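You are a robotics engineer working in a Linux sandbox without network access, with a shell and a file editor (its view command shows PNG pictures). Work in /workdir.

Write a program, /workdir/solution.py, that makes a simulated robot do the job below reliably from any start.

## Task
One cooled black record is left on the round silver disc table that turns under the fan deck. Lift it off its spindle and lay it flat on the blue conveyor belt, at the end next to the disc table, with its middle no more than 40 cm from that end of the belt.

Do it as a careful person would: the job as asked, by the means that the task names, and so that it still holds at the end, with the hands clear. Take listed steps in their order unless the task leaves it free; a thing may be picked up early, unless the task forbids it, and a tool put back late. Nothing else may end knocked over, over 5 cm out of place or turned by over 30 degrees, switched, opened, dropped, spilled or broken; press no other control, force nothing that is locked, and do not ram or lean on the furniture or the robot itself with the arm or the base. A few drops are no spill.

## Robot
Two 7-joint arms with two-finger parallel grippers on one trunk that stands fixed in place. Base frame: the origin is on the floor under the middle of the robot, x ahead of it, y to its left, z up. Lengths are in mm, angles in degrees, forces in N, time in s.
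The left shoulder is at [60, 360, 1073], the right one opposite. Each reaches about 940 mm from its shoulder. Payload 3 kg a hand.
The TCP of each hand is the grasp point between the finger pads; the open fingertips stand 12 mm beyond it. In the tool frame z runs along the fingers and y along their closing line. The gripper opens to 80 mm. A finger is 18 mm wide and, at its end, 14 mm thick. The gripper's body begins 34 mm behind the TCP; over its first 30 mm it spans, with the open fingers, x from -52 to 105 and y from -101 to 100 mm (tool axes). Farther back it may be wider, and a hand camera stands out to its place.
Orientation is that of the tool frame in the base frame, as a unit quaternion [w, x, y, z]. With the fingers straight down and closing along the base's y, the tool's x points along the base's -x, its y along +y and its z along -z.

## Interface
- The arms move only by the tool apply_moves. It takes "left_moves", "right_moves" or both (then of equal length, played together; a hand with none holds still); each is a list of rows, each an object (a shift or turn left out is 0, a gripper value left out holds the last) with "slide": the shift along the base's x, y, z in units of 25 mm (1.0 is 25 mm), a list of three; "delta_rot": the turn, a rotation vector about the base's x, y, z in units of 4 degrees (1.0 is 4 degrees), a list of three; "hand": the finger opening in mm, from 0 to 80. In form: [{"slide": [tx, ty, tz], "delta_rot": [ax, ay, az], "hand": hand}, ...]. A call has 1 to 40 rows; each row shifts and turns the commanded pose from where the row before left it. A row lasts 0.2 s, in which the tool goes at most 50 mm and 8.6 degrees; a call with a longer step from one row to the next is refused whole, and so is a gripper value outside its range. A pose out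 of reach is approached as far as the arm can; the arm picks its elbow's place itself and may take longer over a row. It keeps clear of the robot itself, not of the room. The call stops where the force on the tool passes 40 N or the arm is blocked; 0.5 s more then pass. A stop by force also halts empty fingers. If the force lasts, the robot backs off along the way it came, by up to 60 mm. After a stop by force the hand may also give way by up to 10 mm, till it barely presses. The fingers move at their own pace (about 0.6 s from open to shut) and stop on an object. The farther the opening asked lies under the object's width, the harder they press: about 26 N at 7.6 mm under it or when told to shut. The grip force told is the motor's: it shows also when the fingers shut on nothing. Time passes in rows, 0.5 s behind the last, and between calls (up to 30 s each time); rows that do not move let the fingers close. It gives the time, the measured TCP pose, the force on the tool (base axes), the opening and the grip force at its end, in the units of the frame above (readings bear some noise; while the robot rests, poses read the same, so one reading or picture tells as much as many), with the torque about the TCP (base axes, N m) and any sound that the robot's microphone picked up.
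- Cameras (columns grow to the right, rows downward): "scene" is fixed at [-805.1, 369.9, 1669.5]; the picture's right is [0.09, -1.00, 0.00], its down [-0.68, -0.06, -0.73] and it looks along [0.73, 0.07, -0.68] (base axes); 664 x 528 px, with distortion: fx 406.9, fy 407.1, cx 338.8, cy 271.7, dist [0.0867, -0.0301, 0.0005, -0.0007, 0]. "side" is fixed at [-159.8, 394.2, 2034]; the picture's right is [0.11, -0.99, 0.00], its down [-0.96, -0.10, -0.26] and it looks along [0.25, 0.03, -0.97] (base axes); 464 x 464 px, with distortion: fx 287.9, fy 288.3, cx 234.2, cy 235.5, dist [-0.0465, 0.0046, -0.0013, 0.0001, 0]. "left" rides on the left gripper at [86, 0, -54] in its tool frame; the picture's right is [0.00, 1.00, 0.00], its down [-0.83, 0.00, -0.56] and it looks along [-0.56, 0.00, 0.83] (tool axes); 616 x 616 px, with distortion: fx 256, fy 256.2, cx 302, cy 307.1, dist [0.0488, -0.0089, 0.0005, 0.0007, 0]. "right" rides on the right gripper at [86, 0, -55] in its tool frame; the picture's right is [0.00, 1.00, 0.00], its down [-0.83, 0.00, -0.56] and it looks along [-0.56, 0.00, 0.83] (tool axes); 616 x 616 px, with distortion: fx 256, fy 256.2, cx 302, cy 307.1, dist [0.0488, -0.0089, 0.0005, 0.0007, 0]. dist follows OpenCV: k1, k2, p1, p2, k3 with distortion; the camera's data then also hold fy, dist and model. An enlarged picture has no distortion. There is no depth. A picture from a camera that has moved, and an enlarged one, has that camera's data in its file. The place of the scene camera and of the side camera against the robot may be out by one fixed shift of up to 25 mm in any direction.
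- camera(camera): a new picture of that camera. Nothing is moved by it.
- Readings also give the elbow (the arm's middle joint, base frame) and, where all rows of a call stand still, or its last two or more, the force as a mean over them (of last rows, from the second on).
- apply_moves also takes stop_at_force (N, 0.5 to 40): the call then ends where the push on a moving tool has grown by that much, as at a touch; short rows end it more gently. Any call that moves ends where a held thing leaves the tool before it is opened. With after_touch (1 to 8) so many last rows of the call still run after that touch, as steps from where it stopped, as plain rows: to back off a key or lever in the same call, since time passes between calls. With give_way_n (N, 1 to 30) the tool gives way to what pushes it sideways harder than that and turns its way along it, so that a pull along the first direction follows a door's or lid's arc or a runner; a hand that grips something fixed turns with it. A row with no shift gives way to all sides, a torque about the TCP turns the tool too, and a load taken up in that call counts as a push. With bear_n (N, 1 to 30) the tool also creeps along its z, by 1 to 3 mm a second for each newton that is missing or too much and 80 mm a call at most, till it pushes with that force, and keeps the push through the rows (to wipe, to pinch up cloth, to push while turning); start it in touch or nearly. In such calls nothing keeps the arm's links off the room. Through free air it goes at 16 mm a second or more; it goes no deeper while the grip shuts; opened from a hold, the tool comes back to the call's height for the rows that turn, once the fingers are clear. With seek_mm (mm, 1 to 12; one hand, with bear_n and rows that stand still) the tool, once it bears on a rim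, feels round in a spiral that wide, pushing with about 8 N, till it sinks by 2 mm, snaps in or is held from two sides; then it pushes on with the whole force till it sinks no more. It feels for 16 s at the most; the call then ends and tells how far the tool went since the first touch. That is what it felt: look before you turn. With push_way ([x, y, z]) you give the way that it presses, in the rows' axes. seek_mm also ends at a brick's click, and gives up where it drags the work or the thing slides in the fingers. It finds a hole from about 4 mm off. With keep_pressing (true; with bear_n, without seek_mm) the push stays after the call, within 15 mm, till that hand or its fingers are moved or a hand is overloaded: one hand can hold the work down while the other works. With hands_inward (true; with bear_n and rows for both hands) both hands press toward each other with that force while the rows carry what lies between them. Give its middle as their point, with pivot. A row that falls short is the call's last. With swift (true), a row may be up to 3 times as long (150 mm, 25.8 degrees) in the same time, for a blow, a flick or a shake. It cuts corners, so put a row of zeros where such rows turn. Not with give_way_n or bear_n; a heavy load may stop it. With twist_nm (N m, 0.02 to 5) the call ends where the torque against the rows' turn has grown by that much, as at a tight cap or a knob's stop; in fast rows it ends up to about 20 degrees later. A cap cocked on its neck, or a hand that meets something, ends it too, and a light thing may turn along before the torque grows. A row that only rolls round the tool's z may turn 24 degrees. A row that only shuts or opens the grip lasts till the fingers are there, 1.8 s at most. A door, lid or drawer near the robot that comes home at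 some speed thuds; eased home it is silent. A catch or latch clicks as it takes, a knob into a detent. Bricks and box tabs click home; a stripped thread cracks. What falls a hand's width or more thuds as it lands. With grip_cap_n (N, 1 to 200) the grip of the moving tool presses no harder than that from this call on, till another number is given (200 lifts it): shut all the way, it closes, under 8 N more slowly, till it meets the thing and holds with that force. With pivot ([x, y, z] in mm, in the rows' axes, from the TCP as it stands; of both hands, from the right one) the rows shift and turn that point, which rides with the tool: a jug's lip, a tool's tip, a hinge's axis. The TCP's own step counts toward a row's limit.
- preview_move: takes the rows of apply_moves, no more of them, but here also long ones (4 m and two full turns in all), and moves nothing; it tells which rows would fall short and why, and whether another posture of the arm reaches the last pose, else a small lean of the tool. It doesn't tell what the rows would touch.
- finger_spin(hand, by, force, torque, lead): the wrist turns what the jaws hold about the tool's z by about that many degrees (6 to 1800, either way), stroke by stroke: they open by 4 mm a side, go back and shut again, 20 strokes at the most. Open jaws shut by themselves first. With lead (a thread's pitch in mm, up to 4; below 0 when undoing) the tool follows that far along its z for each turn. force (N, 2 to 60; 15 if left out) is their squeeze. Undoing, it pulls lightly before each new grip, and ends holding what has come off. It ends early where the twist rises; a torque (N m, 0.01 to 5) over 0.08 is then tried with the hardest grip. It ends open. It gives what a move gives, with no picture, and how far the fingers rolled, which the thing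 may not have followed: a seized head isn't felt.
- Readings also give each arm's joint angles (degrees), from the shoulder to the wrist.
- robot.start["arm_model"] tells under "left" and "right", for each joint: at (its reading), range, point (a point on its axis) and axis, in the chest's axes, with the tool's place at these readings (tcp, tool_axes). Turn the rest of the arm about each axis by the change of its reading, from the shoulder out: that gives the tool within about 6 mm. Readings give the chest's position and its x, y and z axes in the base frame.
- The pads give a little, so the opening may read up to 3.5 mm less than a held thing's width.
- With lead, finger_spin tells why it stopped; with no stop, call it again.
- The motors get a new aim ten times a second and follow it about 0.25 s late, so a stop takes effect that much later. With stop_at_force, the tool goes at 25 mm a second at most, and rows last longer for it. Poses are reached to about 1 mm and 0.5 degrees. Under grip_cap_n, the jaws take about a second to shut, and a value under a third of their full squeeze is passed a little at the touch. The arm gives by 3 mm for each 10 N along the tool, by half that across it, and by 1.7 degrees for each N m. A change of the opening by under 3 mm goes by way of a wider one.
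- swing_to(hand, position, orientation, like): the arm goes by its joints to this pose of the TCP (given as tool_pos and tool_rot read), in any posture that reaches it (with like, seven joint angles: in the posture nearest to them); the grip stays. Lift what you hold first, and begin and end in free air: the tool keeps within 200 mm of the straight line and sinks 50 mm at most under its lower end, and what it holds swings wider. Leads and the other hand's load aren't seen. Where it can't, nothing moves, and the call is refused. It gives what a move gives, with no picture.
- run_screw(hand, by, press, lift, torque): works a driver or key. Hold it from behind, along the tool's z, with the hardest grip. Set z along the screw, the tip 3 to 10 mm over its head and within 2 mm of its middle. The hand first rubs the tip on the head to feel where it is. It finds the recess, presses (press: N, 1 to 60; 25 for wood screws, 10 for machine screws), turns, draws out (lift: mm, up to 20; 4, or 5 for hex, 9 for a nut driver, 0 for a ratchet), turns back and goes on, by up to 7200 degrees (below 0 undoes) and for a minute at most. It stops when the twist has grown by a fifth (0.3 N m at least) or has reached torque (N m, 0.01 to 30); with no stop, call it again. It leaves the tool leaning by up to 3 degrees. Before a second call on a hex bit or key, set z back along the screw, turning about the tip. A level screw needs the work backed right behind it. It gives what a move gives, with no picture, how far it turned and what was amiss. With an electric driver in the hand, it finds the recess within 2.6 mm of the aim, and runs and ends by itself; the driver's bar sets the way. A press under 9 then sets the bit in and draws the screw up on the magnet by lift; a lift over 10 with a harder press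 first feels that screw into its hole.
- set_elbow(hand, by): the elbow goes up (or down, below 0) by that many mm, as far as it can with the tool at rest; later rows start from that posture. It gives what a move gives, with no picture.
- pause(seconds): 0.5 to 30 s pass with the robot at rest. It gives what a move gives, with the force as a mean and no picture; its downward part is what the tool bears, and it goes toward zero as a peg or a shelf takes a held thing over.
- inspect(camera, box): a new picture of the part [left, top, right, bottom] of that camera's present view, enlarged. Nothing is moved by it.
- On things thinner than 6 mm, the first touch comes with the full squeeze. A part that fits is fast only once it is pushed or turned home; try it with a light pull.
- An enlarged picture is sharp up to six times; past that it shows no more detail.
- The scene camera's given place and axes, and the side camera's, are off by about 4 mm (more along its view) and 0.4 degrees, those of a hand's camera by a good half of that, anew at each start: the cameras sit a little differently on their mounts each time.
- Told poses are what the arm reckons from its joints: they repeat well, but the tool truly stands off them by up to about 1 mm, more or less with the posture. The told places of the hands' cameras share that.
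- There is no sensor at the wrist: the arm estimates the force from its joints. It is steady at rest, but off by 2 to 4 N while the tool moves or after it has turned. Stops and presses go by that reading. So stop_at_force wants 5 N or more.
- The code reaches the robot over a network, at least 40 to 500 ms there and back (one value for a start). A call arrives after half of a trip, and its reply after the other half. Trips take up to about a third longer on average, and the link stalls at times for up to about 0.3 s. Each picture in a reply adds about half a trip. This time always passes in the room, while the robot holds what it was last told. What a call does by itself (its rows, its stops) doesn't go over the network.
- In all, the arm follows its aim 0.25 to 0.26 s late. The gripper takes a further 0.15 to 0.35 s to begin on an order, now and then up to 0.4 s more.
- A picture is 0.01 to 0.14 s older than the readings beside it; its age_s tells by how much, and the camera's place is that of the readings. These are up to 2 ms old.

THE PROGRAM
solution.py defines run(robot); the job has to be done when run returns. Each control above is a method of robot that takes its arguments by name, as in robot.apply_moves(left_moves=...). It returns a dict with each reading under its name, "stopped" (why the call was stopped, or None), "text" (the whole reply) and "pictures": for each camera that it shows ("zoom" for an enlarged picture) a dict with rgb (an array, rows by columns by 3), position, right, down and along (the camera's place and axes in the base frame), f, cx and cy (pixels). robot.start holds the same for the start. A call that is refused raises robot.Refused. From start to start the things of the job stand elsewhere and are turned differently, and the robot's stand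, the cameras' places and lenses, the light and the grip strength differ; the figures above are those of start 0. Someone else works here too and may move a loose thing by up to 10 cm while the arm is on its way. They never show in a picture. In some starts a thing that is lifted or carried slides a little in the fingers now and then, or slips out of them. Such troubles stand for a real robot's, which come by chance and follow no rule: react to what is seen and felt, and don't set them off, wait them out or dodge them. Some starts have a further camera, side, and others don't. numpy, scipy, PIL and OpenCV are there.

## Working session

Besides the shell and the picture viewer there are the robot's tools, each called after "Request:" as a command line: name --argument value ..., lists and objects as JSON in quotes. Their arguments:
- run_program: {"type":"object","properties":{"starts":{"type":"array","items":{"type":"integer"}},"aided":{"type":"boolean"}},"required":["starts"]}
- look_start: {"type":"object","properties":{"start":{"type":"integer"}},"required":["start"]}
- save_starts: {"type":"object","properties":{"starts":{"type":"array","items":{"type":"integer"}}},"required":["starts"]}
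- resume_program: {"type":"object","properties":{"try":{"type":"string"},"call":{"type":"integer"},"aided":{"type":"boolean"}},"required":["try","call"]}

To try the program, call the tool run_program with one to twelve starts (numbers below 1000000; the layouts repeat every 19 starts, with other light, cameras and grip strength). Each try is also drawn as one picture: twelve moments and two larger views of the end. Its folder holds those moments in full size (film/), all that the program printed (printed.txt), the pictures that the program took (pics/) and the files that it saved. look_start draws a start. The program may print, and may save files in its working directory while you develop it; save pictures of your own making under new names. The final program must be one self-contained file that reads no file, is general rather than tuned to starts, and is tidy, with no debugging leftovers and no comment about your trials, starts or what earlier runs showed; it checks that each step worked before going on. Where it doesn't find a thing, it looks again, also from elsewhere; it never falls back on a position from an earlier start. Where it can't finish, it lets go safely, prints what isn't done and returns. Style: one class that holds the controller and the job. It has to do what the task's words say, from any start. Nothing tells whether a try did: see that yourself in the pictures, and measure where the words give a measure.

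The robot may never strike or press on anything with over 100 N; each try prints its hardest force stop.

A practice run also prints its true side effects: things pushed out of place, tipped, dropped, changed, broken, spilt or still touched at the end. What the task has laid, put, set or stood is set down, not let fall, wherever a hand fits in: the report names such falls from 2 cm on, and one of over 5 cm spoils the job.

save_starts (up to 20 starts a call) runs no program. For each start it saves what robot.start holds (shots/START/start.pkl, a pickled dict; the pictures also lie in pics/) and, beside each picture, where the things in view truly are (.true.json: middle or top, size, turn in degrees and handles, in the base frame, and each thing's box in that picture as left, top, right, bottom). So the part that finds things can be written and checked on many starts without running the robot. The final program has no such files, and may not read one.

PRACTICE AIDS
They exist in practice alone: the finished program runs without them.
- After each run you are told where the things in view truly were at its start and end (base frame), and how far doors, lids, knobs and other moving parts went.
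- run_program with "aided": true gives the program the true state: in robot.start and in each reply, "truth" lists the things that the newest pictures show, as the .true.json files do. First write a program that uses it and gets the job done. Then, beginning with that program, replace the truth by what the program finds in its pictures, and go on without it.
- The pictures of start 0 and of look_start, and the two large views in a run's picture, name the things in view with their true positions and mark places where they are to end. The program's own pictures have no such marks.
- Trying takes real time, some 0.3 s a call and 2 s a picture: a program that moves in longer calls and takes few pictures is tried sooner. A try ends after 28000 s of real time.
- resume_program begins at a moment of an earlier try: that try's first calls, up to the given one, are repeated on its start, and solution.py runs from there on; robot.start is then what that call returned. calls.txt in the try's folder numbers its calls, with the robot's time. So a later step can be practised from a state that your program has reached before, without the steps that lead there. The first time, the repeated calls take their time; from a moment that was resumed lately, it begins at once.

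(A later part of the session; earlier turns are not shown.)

View /workdir/m_side0.png

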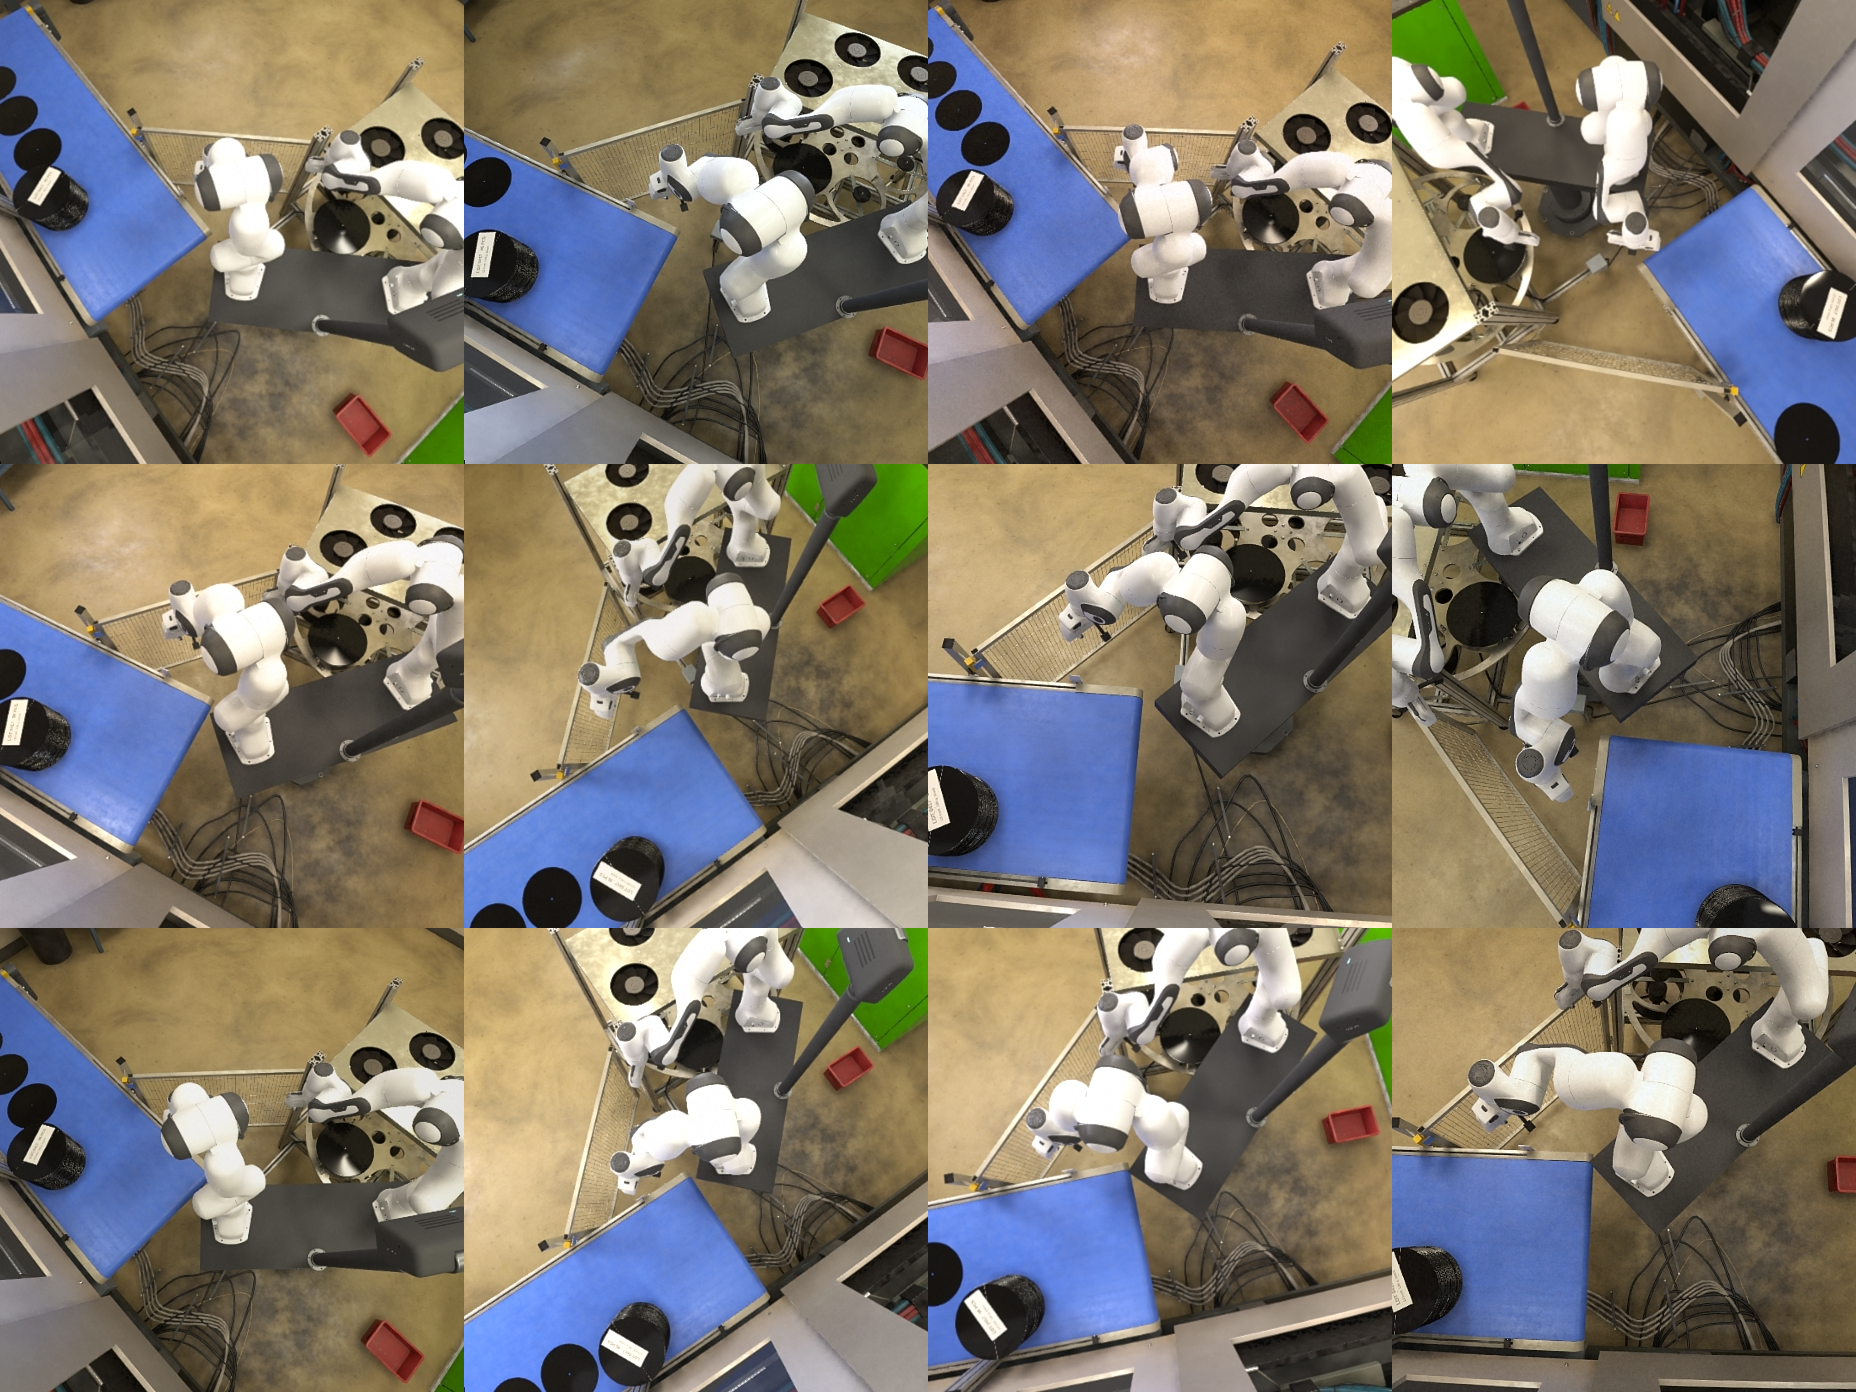

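View /workdir/m_right0.png

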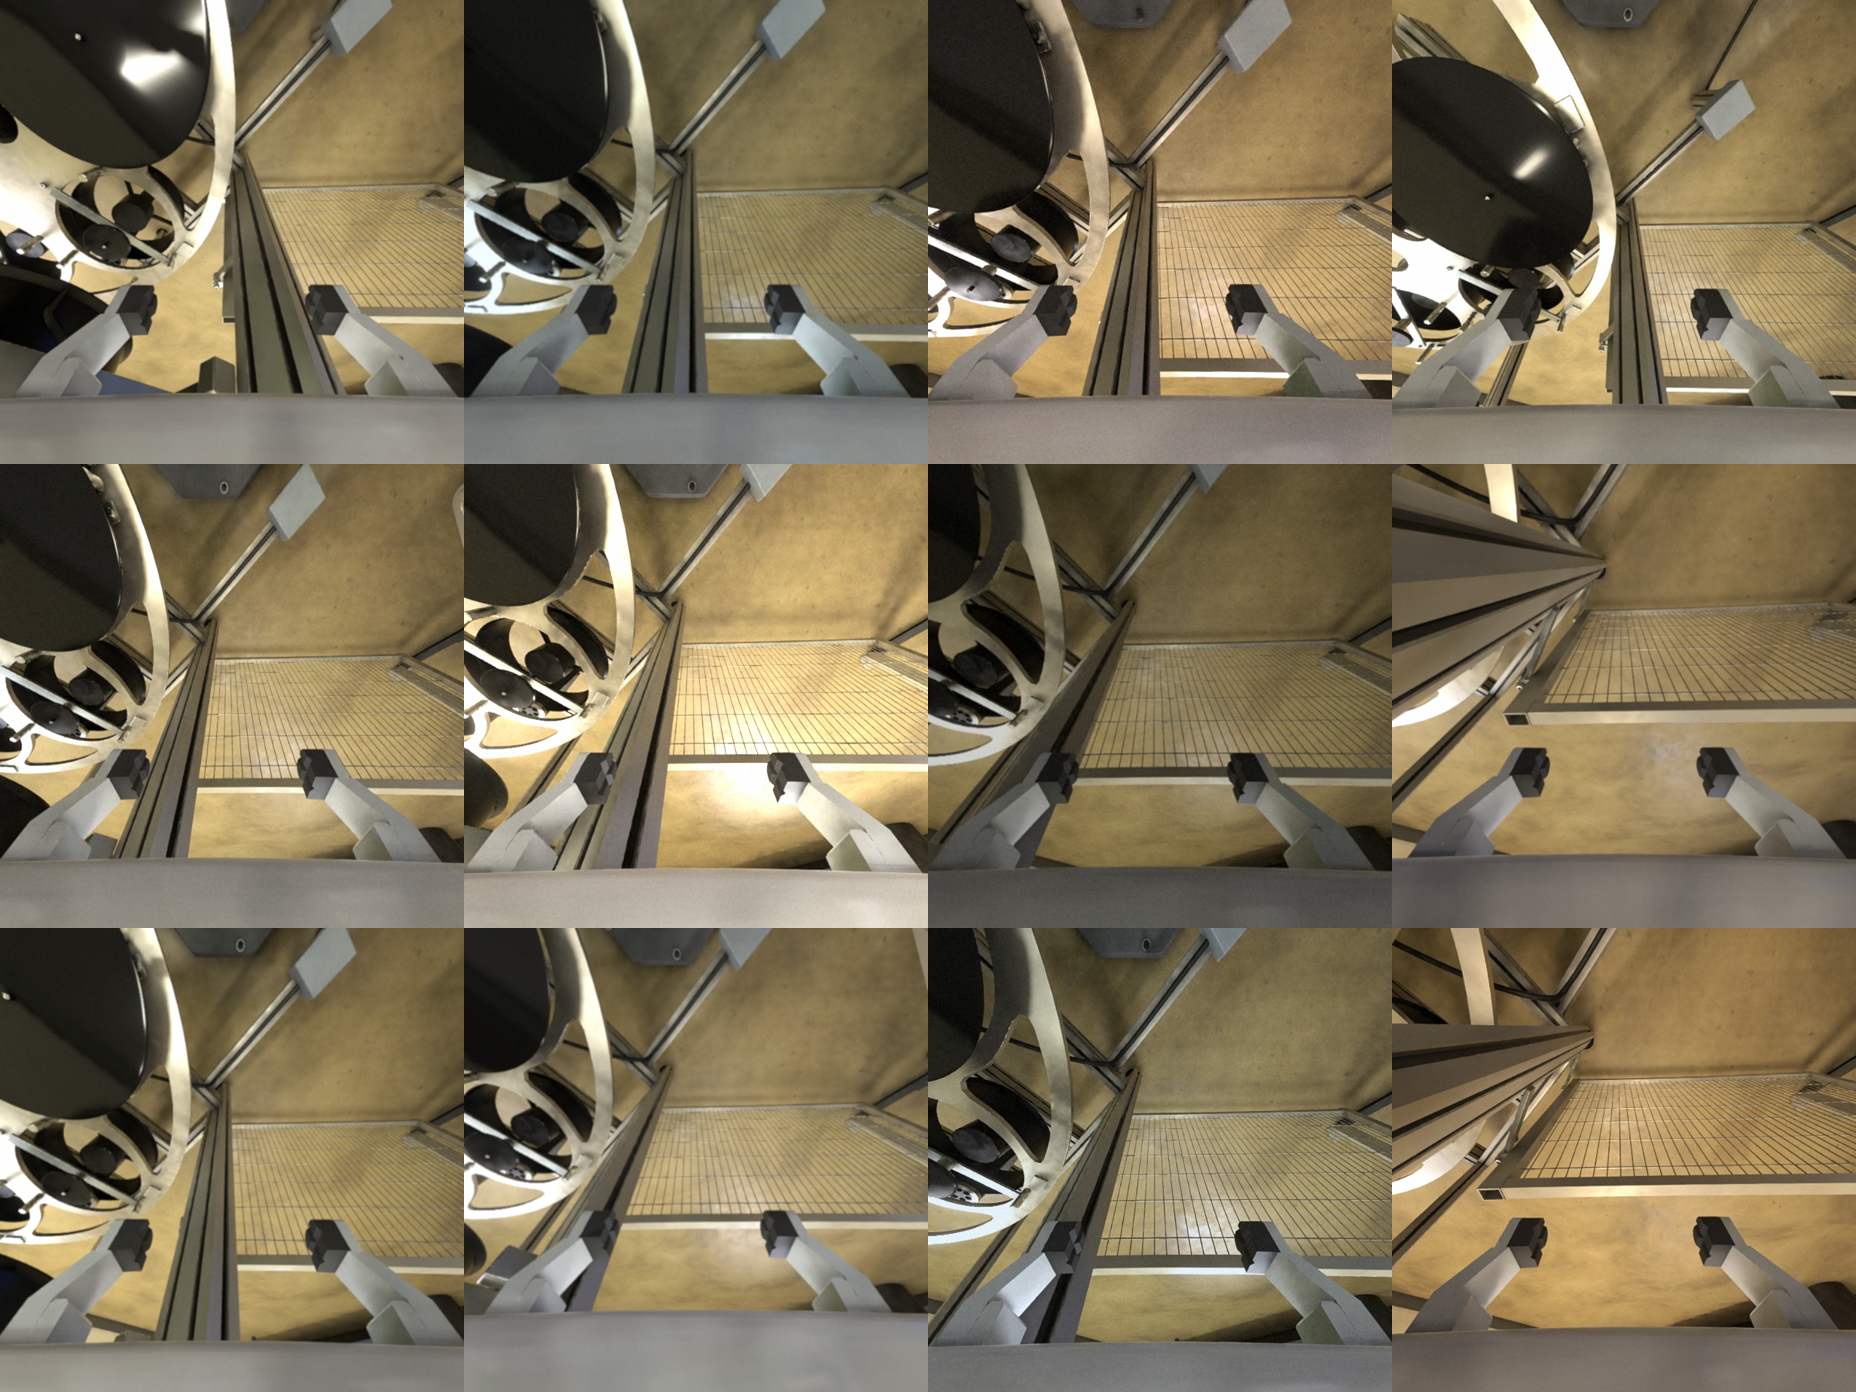

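```bash
cd /workdir; cat > solution.py <<'E'
import numpy as np
from PIL import Image
def run(robot):
    print(robot.start.keys())
    print([m for m in dir(robot) if not m.startswith('_')])
    t=robot.start.get('truth'); print(t)
    c=np.array([x for x in (t['things'] if isinstance(t,dict) else t) if x['name']=='vinyl record'][0]['centre'])
    for cam in ['scene','side','right']:
        p=robot.start['pictures'][cam]
        d=c-p['position']; z=d@p['along']
        u=p['cx']+p['f']*(d@p['right'])/z; v=p['cy']+p['f']*(d@p['down'])/z
        r=p['f']*300/z
        H,W=p['rgb'].shape[:2]
        box=[int(max(0,u-r)),int(max(0,v-r)),int(min(W,u+r)),int(min(H,v+r))]
        try:
            o=robot.inspect(camera=cam,box=box)
            print({k:v for k,v in o['pictures']['zoom'].items() if k!='rgb'},o['pictures']['zoom']['rgb'].shape,o['text'])
        except robot.Refused as e: print(e)
E
```

```text
(no output)
```

Request:
run_program --starts '[3,1]' --aided true

```text
start 3: the program ran to its end; ended at 0 s after 3 calls; force stops 0; side effects: none; picture: runs/002_start3/film.png
truly, at the start (base frame, mm): vinyl record middle [519.0, -165.0, 607.0], turned 45.0 degrees; conveyor infeed top [329.0, 972.0, 520.0], turned 45.0 degrees; cooling fan middle [829.0, -250.0, 844.0], turned to 0.0 degrees (shut 0.0, open 360.0)
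truly, at the end (base frame, mm): vinyl record middle [519.0, -165.0, 607.0], turned 45.0 degrees; conveyor infeed top [329.0, 972.0, 520.0], turned 45.0 degrees; cooling fan middle [829.0, -250.0, 844.0], turned to 0.0 degrees (shut 0.0, open 360.0)
truly, parts that move: cooling fan turns from 0 (shut) to 360 (open) degrees: 0 at the start, 0 to 0 on the way, 0 at the end
dict_keys(['stopped', 'text', 'time', 'left_tool_pos', 'left_tool_rot', 'left_wrist_force', 'left_moment', 'left_gripper_width', 'left_grip_force', 'left_joint angles', 'left_elbow', 'right_tool_pos', 'right_tool_rot', 'right_wrist_force', 'right_moment', 'right_gripper_width', 'right_grip_force', 'right_joint angles', 'right_elbow', 'chest position', 'chest axes', 'truth', 'pictures', 'arm_model'])
['Refused', 'start']
[{'name': 'vinyl record', 'centre': [519.0, -165.0, 607.0], 'size': [302.0, 302.0, 2.0], 'yaw': 45.0, 'tilt': 0, 'foot_top_z': [606.0, 608.0]}, {'name': 'conveyor infeed', 'top': [329.0, 972.0, 520.0], 'size': [380.0, 720.0], 'yaw': 45.0}, {'name': 'cooling fan', 'centre': [829.0, -250.0, 844.0], 'moves': 'turns', 'axis': [0.0, 0.0, 1.0], 'pivot': [829.0, -250.0, 844.0], 'now': 0.0, 'shut_open': [0.0, 360.0]}]
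{'position': array([1090.9,  993.4, 1705.2]), 'right': array([-0.4824,  0.876 ,  0.    ]), 'down': array([ 0.672 ,  0.37  , -0.6415]), 'along': array([-0.5619, -0.3094, -0.7671]), 'f': 1340.2, 'cx': 967.0, 'cy': 357.4, 'age_s': 0.099} (524, 664, 3) 2.98 times; it has an f, cx and cy of its own
{'position': array([ 714.1,  512.7, 2018.4]), 'right': array([-0.175 ,  0.9846,  0.    ]), 'down': array([ 0.9451,  0.168 , -0.2803]), 'along': array([-0.276 , -0.0491, -0.9599]), 'f': 1070.3, 'cx': 712.1, 'cy': 158.8, 'age_s': 0.1} (464, 464, 3) 3.52 times; it has an f, cx and cy of its own
{'position': array([398.8,  24.2, 878.6]), 'right': array([-2.e-04,  1.e+00, -5.e-04]), 'down': array([8.271e-01, 4.000e-04, 5.621e-01]), 'along': array([ 5.621e-01, -3.000e-04, -8.271e-01]), 'f': 314.9, 'cx': 368.1, 'cy': 359.5, 'age_s': 0.078} (616, 616, 3) 1.23 times; it has an f, cx and cy of its own

start 1: the program ran to its end; ended at 0 s after 3 calls; force stops 0; side effects: none; picture: runs/002_start1/film.png
truly, at the start (base frame, mm): vinyl record middle [519.0, -165.0, 607.0], turned 45.0 degrees; conveyor infeed top [329.0, 972.0, 520.0], turned 45.0 degrees; cooling fan middle [829.0, -250.0, 844.0], turned to 0.0 degrees (shut 0.0, open 360.0)
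truly, at the end (base frame, mm): vinyl record middle [519.0, -165.0, 607.0], turned 45.0 degrees; conveyor infeed top [329.0, 972.0, 520.0], turned 45.0 degrees; cooling fan middle [829.0, -250.0, 844.0], turned to 0.0 degrees (shut 0.0, open 360.0)
truly, parts that move: cooling fan turns from 0 (shut) to 360 (open) degrees: 0 at the start, 0 to 0 on the way, 0 at the end
dict_keys(['stopped', 'text', 'time', 'left_tool_pos', 'left_tool_rot', 'left_wrist_force', 'left_moment', 'left_gripper_width', 'left_grip_force', 'left_joint angles', 'left_elbow', 'right_tool_pos', 'right_tool_rot', 'right_wrist_force', 'right_moment', 'right_gripper_width', 'right_grip_force', 'right_joint angles', 'right_elbow', 'chest position', 'chest axes', 'truth', 'pictures', 'arm_model'])
['Refused', 'start']
[{'name': 'vinyl record', 'centre': [519.0, -165.0, 607.0], 'size': [302.0, 302.0, 2.0], 'yaw': 45.0, 'tilt': 0, 'foot_top_z': [606.0, 608.0]}, {'name': 'conveyor infeed', 'top': [329.0, 972.0, 520.0], 'size': [380.0, 720.0], 'yaw': 45.0}, {'name': 'cooling fan', 'centre': [829.0, -250.0, 844.0], 'moves': 'turns', 'axis': [0.0, 0.0, 1.0], 'pivot': [829.0, -250.0, 844.0], 'now': 0.0, 'shut_open': [0.0, 360.0]}]
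{'position': array([ 655.2, 1451.6, 1582.8]), 'right': array([-0.8971,  0.4418,  0.    ]), 'down': array([ 0.3343,  0.6788, -0.6538]), 'along': array([-0.2889, -0.5866, -0.7566]), 'f': 1540.3, 'cx': 851.0, 'cy': 706.1, 'age_s': 0.022} (524, 664, 3) 3.75 times; it has an f, cx and cy of its own
{'position': array([ -61.6,  590.8, 2010.9]), 'right': array([-0.3182, -0.948 ,  0.    ]), 'down': array([-0.9018,  0.3026, -0.3084]), 'along': array([ 0.2924, -0.0981, -0.9513]), 'f': 1188.0, 'cx': -172.7, 'cy': 478.6, 'age_s': 0.051} (464, 464, 3) 3.77 times; it has an f, cx and cy of its own
{'position': array([556.7,  82. , 903.1]), 'right': array([1.4e-03, 1.0e+00, 9.0e-04]), 'down': array([ 0.8262, -0.0017,  0.5634]), 'along': array([ 0.5634, -0.    , -0.8262]), 'f': 386.4, 'cx': 452.0, 'cy': 441.8, 'age_s': 0.04} (616, 616, 3) 1.51 times; it has an f, cx and cy of its own
```

```bash
cd /workdir; ls -R runs/002_start3; python3 -c "
from PIL import Image
import glob
fs=sorted(glob.glob('runs/002_start3/pics/*zoom*.png'))+sorted(glob.glob('runs/002_start1/pics/*zoom*.png'))
M=Image.new('RGB',(664*3,616*2))
for i,f in enumerate(fs): M.paste(Image.open(f),(664*(i%3),616*(i//3)))
M.save('m.png')"
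```

```text
runs/002_start3:
calls.txt
film
film.png
pics
printed.txt
solution.py

runs/002_start3/film:
00_0s.png
01_0s.png
02_0s.png
03_0s.png
04_0s.png
05_0s.png
06_0s.png
07_0s.png
08_0s.png
09_0s.png
10_0s.png
11_0s.png

runs/002_start3/pics:
000_left.json
000_left.png
000_right.json
000_right.png
000_scene.json
000_scene.png
000_side.json
000_side.png
001_zoom.json
001_zoom.png
002_zoom.json
002_zoom.png
003_zoom.json
003_zoom.png
```

View /workdir/m.png

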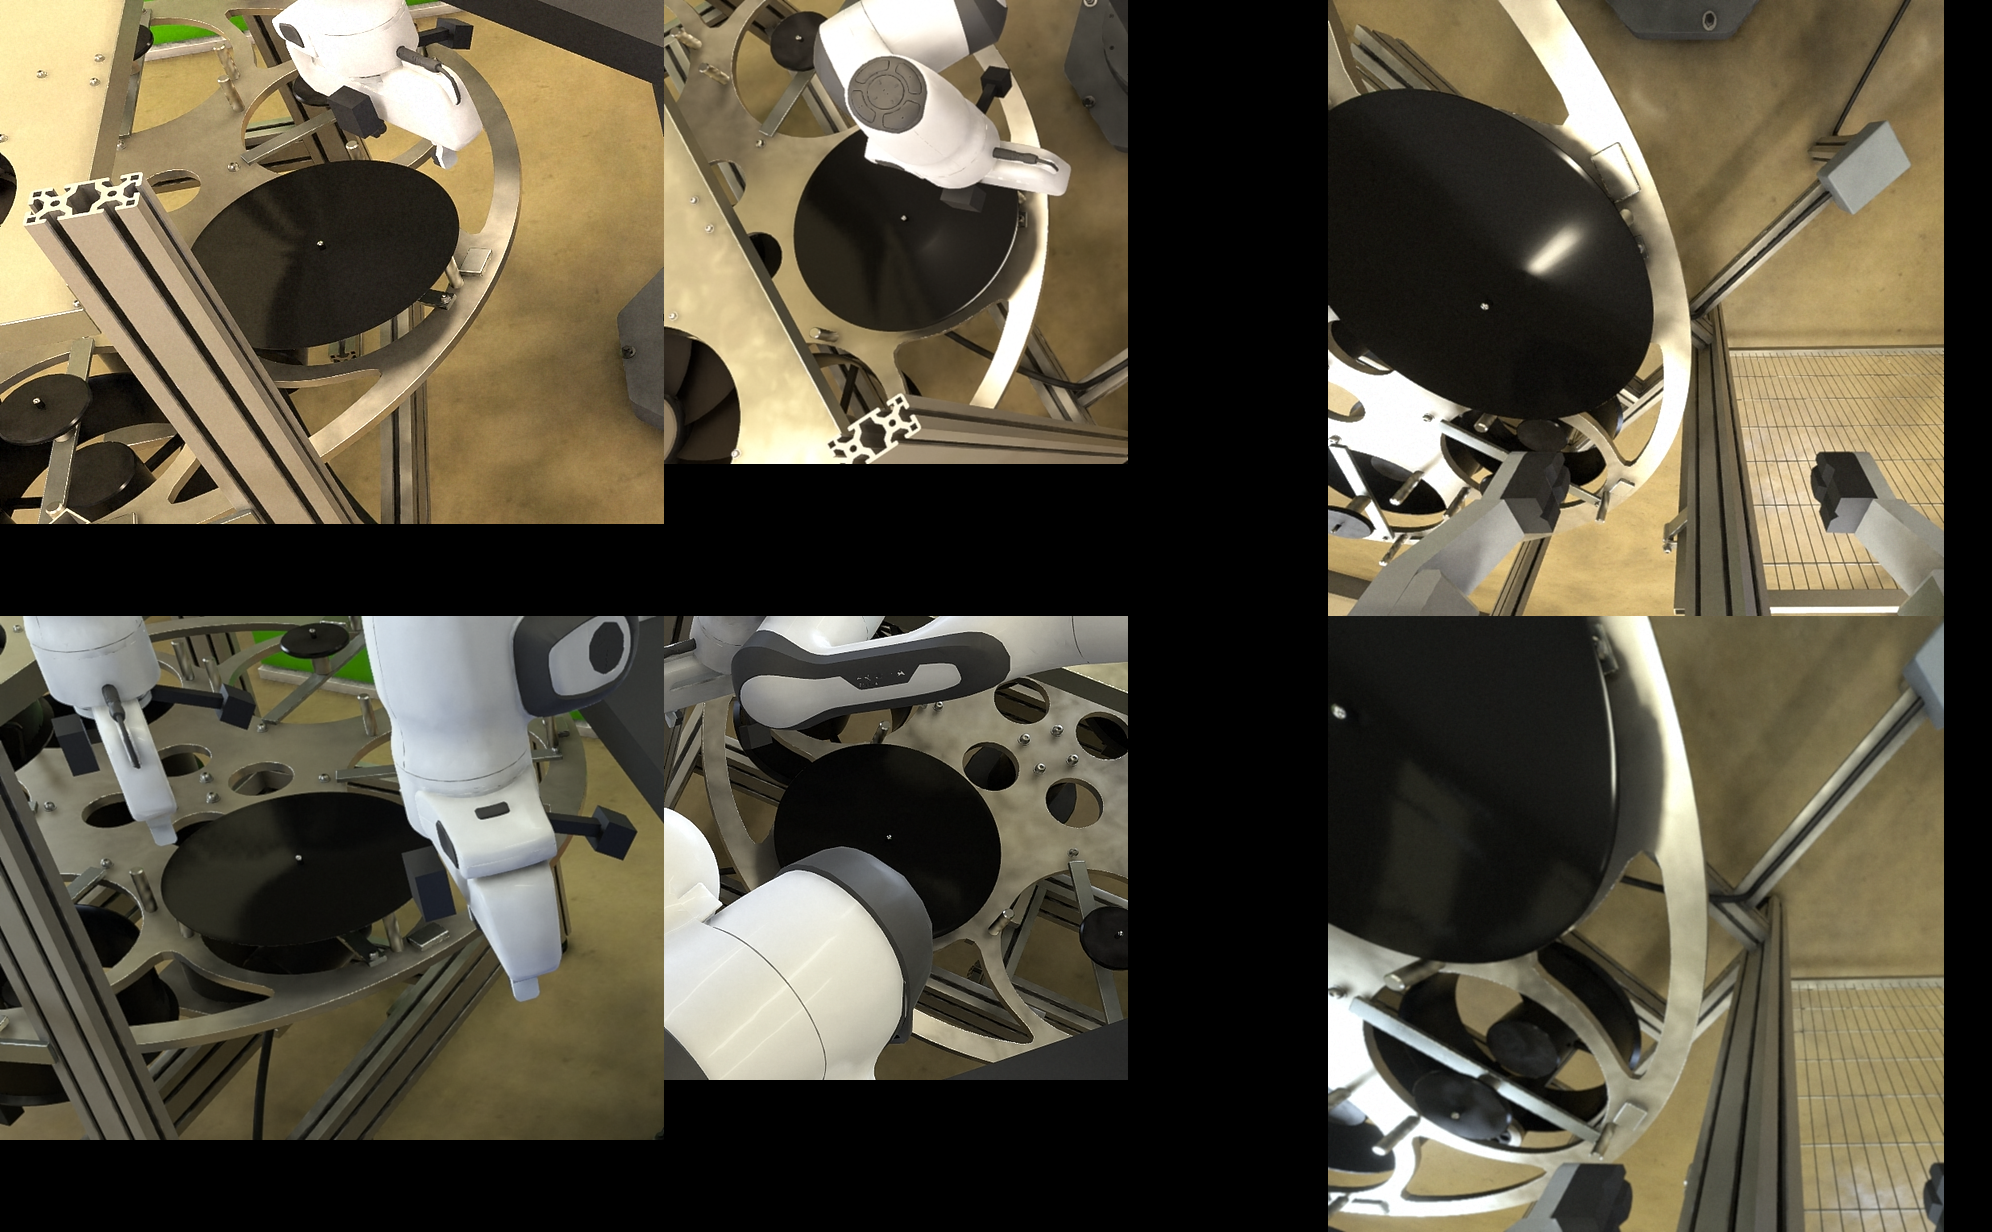

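View /workdir/runs/002_start3/film.png

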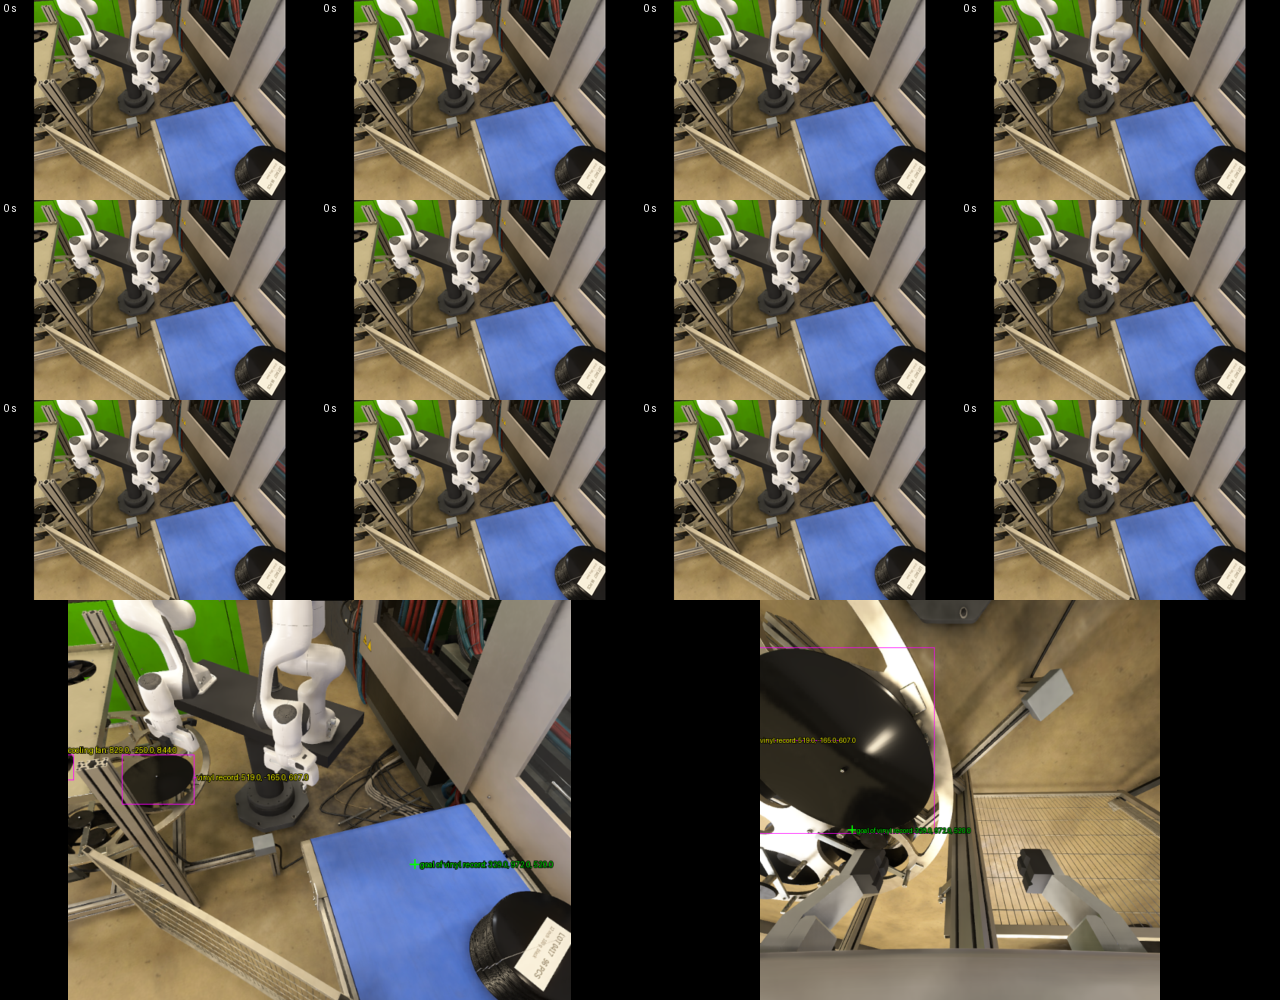

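```bash
mkdir -p /workdir/dev; cd /workdir/dev; cat > lib.py <<'E'
import numpy as np, json, pickle, cv2, glob
from PIL import Image, ImageDraw
from scipy.spatial.transform import Rotation as Rot
def load(png):
    p=json.load(open(png[:-4]+'.json'))
    for k in ('position','right','down','along'): p[k]=np.array(p[k],float)
    p['rgb']=np.array(Image.open(png).convert('RGB')); return p
def start(s): return pickle.load(open(f'/workdir/shots/{s}/start.pkl','rb'))
def truth(s):
    t=json.load(open(f'/workdir/shots/{s}/pics/000_scene.true.json'))['things']
    return np.array(t[0]['centre']),np.array(t[1]['top'])
def proj(p,X):
    X=np.asarray(X,float); d=X-p['position']; z=d@p['along']
    x=d@p['right']/z; y=d@p['down']/z
    if p.get('dist') is not None:
        k1,k2,p1,p2,k3=p['dist']; r=x*x+y*y; g=1+k1*r+k2*r*r+k3*r**3
        bad=(r>3.2)
        x,y=x*g+2*p1*x*y+p2*(r+2*x*x),y*g+p1*(r+2*y*y)+2*p2*x*y
        x=np.where(bad,-99,x)
    x=np.where(z<=1,-99,x)
    return np.stack([p['cx']+p['f']*x,p['cy']+p.get('fy',p['f'])*y],-1)
def ray(p,uv):
    uv=np.asarray(uv,float).reshape(-1,1,2)
    K=np.array([[p['f'],0,p['cx']],[0,p.get('fy',p['f']),p['cy']],[0,0,1]])
    n=cv2.undistortPoints(uv,K,np.array(p.get('dist',np.zeros(5)),float)).reshape(-1,2)
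    d=n[:,:1]*p['right']+n[:,1:]*p['down']+p['along']
    return d/np.linalg.norm(d,axis=1,keepdims=True)
def onz(p,uv,z):
    d=ray(p,uv); return p['position']+d*((z-p['position'][2])/d[:,2:])
def tri(*obs):
    A=np.zeros((3,3));b=np.zeros(3)
    for p,uv in obs:
        d=ray(p,uv)[0]; M=np.eye(3)-np.outer(d,d); A+=M;b+=M@p['position']
    X=np.linalg.solve(A,b)
    return X.round(1),[np.round(np.linalg.norm(proj(p,X)-uv),1) for p,uv in obs]
def topview(p,z,x0,x1,y0,y1,res=2,grid=100):
    # up = +x, left = +y
    xs=np.arange(x1,x0,-res); ys=np.arange(y1,y0,-res)
    X,Y=np.meshgrid(xs,ys,indexing='ij')
    uv=proj(p,np.stack([X,Y,np.full_like(X,z,dtype=float)],-1)).astype(np.float32)
    im=cv2.remap(p['rgb'],uv[...,0],uv[...,1],cv2.INTER_CUBIC)
    if grid:
        for x in range(int(np.ceil(x0/grid))*grid,int(x1),grid):
            r=int((x1-x)/res); im[r,::3]=(255,0,0); cv2.putText(im,str(x),(0,r-2),0,.4,(255,255,0))
        for y in range(int(np.ceil(y0/grid))*grid,int(y1),grid):
            c=int((y1-y)/res); im[::3,c]=(255,0,0); cv2.putText(im,str(y),(c+2,10),0,.4,(255,255,0))
    return im
def montage(ims,cols,out,scale=1):
    ims=[np.array(Image.open(i).convert('RGB')) if isinstance(i,str) else i for i in ims]
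    if scale!=1: ims=[cv2.resize(i,None,fx=scale,fy=scale,interpolation=cv2.INTER_AREA if scale<1 else cv2.INTER_CUBIC) for i in ims]
    h=max(i.shape[0] for i in ims);w=max(i.shape[1] for i in ims)
    M=np.zeros((h*((len(ims)+cols-1)//cols),w*cols,3),np.uint8)
    for k,i in enumerate(ims):
        if i.ndim==2: i=np.dstack([i]*3)
        M[h*(k//cols):h*(k//cols)+i.shape[0],w*(k%cols):w*(k%cols)+i.shape[1]]=i
    Image.fromarray(M).save(out)
class Arm:
    def __init__(s,m,chest=(0,0,1073)):
        s.at=np.array(m['at']);s.rng=np.array(m['range']);s.pt=np.array(m['point'])+chest;s.ax=np.array(m['axis']);s.ax/=np.linalg.norm(s.ax,axis=1,keepdims=True)
        s.tcp=np.array(m['tcp'])+chest;s.R=np.array(m['tool_axes']).T
    def fk(s,q):
        R=np.eye(3);t=np.zeros(3);P=[];A=[]
        Rs=Rot.from_rotvec(s.ax*np.radians(q-s.at)[:,None]).as_matrix()
        for i in range(7):
            P.append(R@s.pt[i]+t);A.append(R@s.ax[i])
            t=t+R@(s.pt[i]-Rs[i]@s.pt[i]);R=R@Rs[i]
        return R@s.tcp+t,R@s.R,np.array(P),np.array(A)
    def ik(s,p,R,q0,it=100,margin=3):
        q=np.array(q0,float)
        for _ in range(it):
            x,Rx,P,A=s.fk(q)
            e=np.r_[p-x,200*Rot.from_matrix(R@Rx.T).as_rotvec()]
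            if np.linalg.norm(e)<.3: return q
            J=np.vstack([np.cross(A,x-P).T,200*A.T])
            dq=np.degrees(J.T@np.linalg.solve(J@J.T+100*np.eye(6),e))
            dq*=min(1,15/np.abs(dq).max())
            q=np.clip(q+dq,s.rng[:,0]+margin,s.rng[:,1]-margin)
        return None
E
cat > t1.py <<'E'
from lib import *
ims=[]
for s in (0,3,10):
    p=start(s)['pictures']['side']; c,b=truth(s); p['position']=p['position']-[c[0],c[1],0]
    ims.append(topview(p,560,-800,700,-700,1800,2.5))
montage(ims[:2]+ims[2:],2,'m.png')
E
python3 t1.py
```

```text
Traceback (most recent call last):
  File "/workdir/dev/t1.py", line 5, in <module>
    ims.append(topview(p,560,-800,700,-700,1800,2.5))
               ~~~~~~~^^^^^^^^^^^^^^^^^^^^^^^^^^^^^^
  File "/workdir/dev/lib.py", line 44, in topview
    r=int((x1-x)/res); im[r,::3]=(255,0,0); cv2.putText(im,str(x),(0,r-2),0,.4,(255,255,0))
                       ~~^^^^^^^
IndexError: index 600 is out of bounds for axis 0 with size 600
```

View /workdir/dev/m.png

```text
The path /workdir/dev/m.png does not exist. Please provide a valid path.
```

```bash
cd /workdir/dev; sed -i 's/r=int((x1-x)\/res)/r=min(im.shape[0]-1,int((x1-x)\/res))/; s/c=int((y1-y)\/res)/c=min(im.shape[1]-1,int((y1-y)\/res))/' lib.py; python3 t1.py
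```

```text
(no output)
```

View /workdir/dev/m.png

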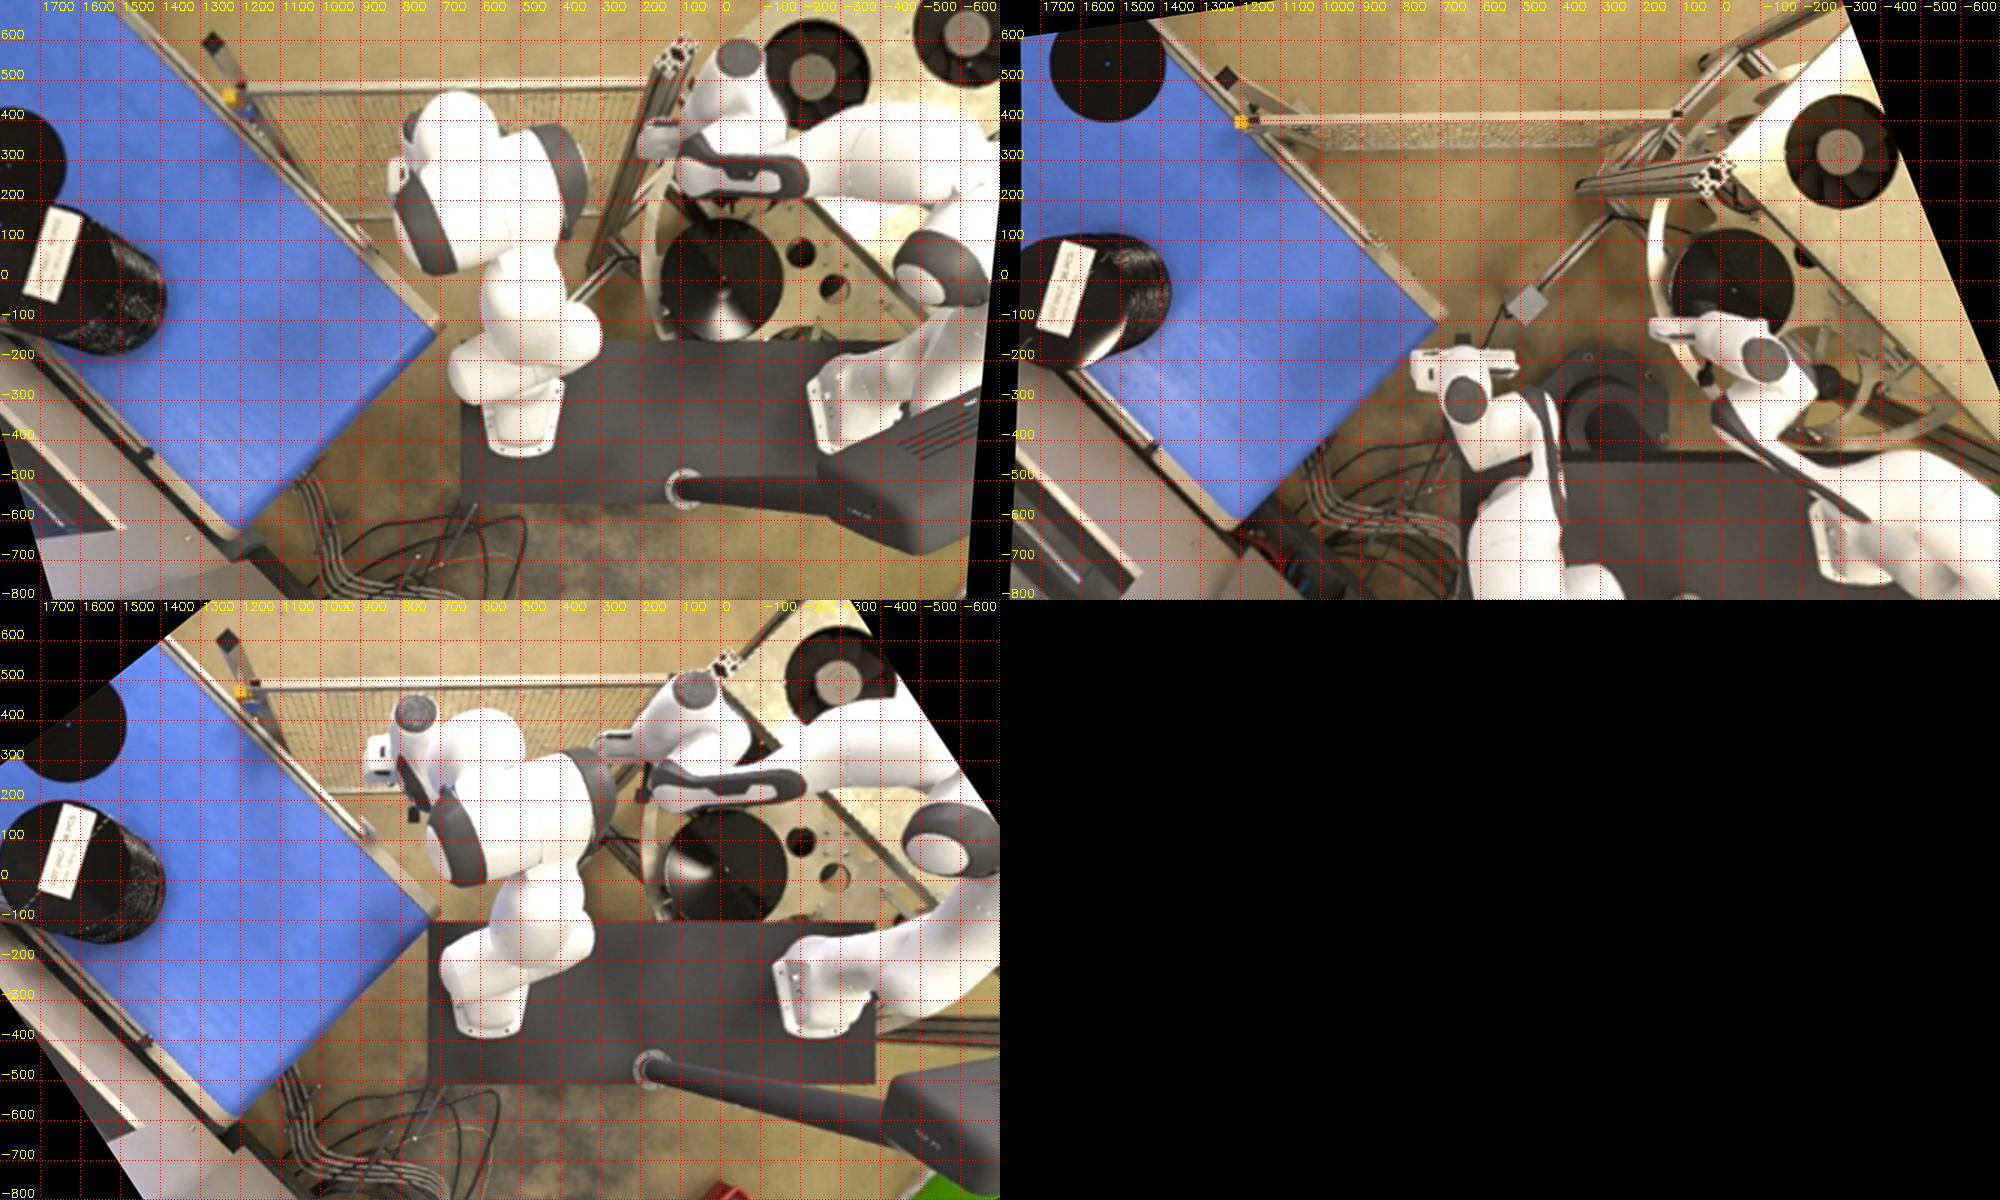

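```bash
cd /workdir; cat > dev/base.py <<'E'
import numpy as np
from scipy.spatial.transform import Rotation as Rot
def q2R(q): return Rot.from_quat([q[1],q[2],q[3],q[0]]).as_matrix()
def R2q(R):
    q=Rot.from_matrix(R).as_quat(); return [float(q[3]),float(q[0]),float(q[1]),float(q[2])]
def rz(a): return Rot.from_euler('z',a,degrees=True).as_matrix()
def ry(a): return Rot.from_euler('y',a,degrees=True).as_matrix()
def rx(a): return Rot.from_euler('x',a,degrees=True).as_matrix()
DOWN=np.diag([-1.,1,-1])
class C:
    def __init__(s,robot):
        s.r=robot; s.s=dict(robot.start)
        t=robot.start.get('truth')
        if t:
            s.rec=np.array(t[0]['centre']); s.belt=np.array(t[1]['top'])
    def call(s,name,**k):
        o=getattr(s.r,name)(**k); s.s.update(o)
        if o.get('stopped'): print('STOPPED',name,o['stopped'])
        return o
    def pose(s,h): return np.array(s.s[h+'_tool_pos']),q2R(s.s[h+'_tool_rot'])
    def rows(s,h,way,step=40,turn=7,hand=None):
        p,R=s.pose(h); rows=[]
        for p1,R1 in way:
            p1=p if p1 is None else np.array(p1,float); R1=R if R1 is None else R1
            rv=Rot.from_matrix(R1@R.T).as_rotvec(degrees=True)
            n=max(1,int(np.ceil(max(np.linalg.norm(p1-p)/step,np.linalg.norm(rv)/turn))))
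            r=dict(slide=((p1-p)/n/25).tolist(),delta_rot=(rv/n/4).tolist())
            if hand is not None: r['hand']=hand
            rows+=[r]*n; p,R=p1,R1
        return rows
    def go(s,h,p=None,R=None,step=40,turn=7,hand=None,way=None,**k):
        rows=s.rows(h,way or [(p,R)],step,turn,hand)
        for i in range(0,len(rows),40):
            o=s.call('apply_moves',**{h+'_moves':rows[i:i+40]},**k)
            if o.get('stopped'): break
        s.log(h); return o
    def log(s,h):
        d=s.s; print(f"t={d['time']} {h} p={d[h+'_tool_pos']} z={q2R(d[h+'_tool_rot'])[:,2].round(2)} q={d[h+'_joint angles']} F={d[h+'_wrist_force']} M={d[h+'_moment']} w={d[h+'_gripper_width']} g={d[h+'_grip_force']}")
    def zoom(s,cam,X,r):
        p=s.s['pictures'][cam] if cam in s.s['pictures'] else s.r.camera(camera=cam)['pictures'][cam]
        d=np.array(X)-p['position']; z=d@p['along']
        u=p['cx']+p['f']*(d@p['right'])/z; v=p['cy']+p['f']*(d@p['down'])/z
        r=p['f']*r/z; H,W=p['rgb'].shape[:2]
        box=[int(max(0,u-r)),int(max(0,v-r)),int(min(W,u+r)),int(min(H,v+r))]
        try: return s.r.inspect(camera=cam,box=box)['pictures']['zoom']
        except s.r.Refused as e: print(e)
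E
cat dev/base.py > solution.py; cat >> solution.py <<'E'
def run(robot):
    c=C(robot)
    p,R=c.pose('right')
    o=c.go('right',[p[0],p[1],1150]); print(o['text'],list(o['pictures']))
    p,R=c.pose('left')
    c.go('left',[p[0],p[1],1150])
    c.go('right',[450,-150,1150],ry(34)@DOWN)
    c.go('right',[520,-300,1100],ry(34)@DOWN)
    c.go('right',[450,-50,900],ry(20)@DOWN,way=[([450,-50,1100],None),([450,-50,900],ry(20)@DOWN)])
    c.go('right',[450,-150,1150],ry(34)@DOWN)
    c.go('left',[450,400,1150],ry(34)@DOWN)
    c.go('left',[350,700,1100],rz(50)@ry(34)@DOWN)
    c.go('left',[150,800,1000],rz(80)@ry(34)@DOWN)
    c.go('left',[150,800,750],rz(80)@ry(34)@DOWN)
E

```

```text
(no output)
```

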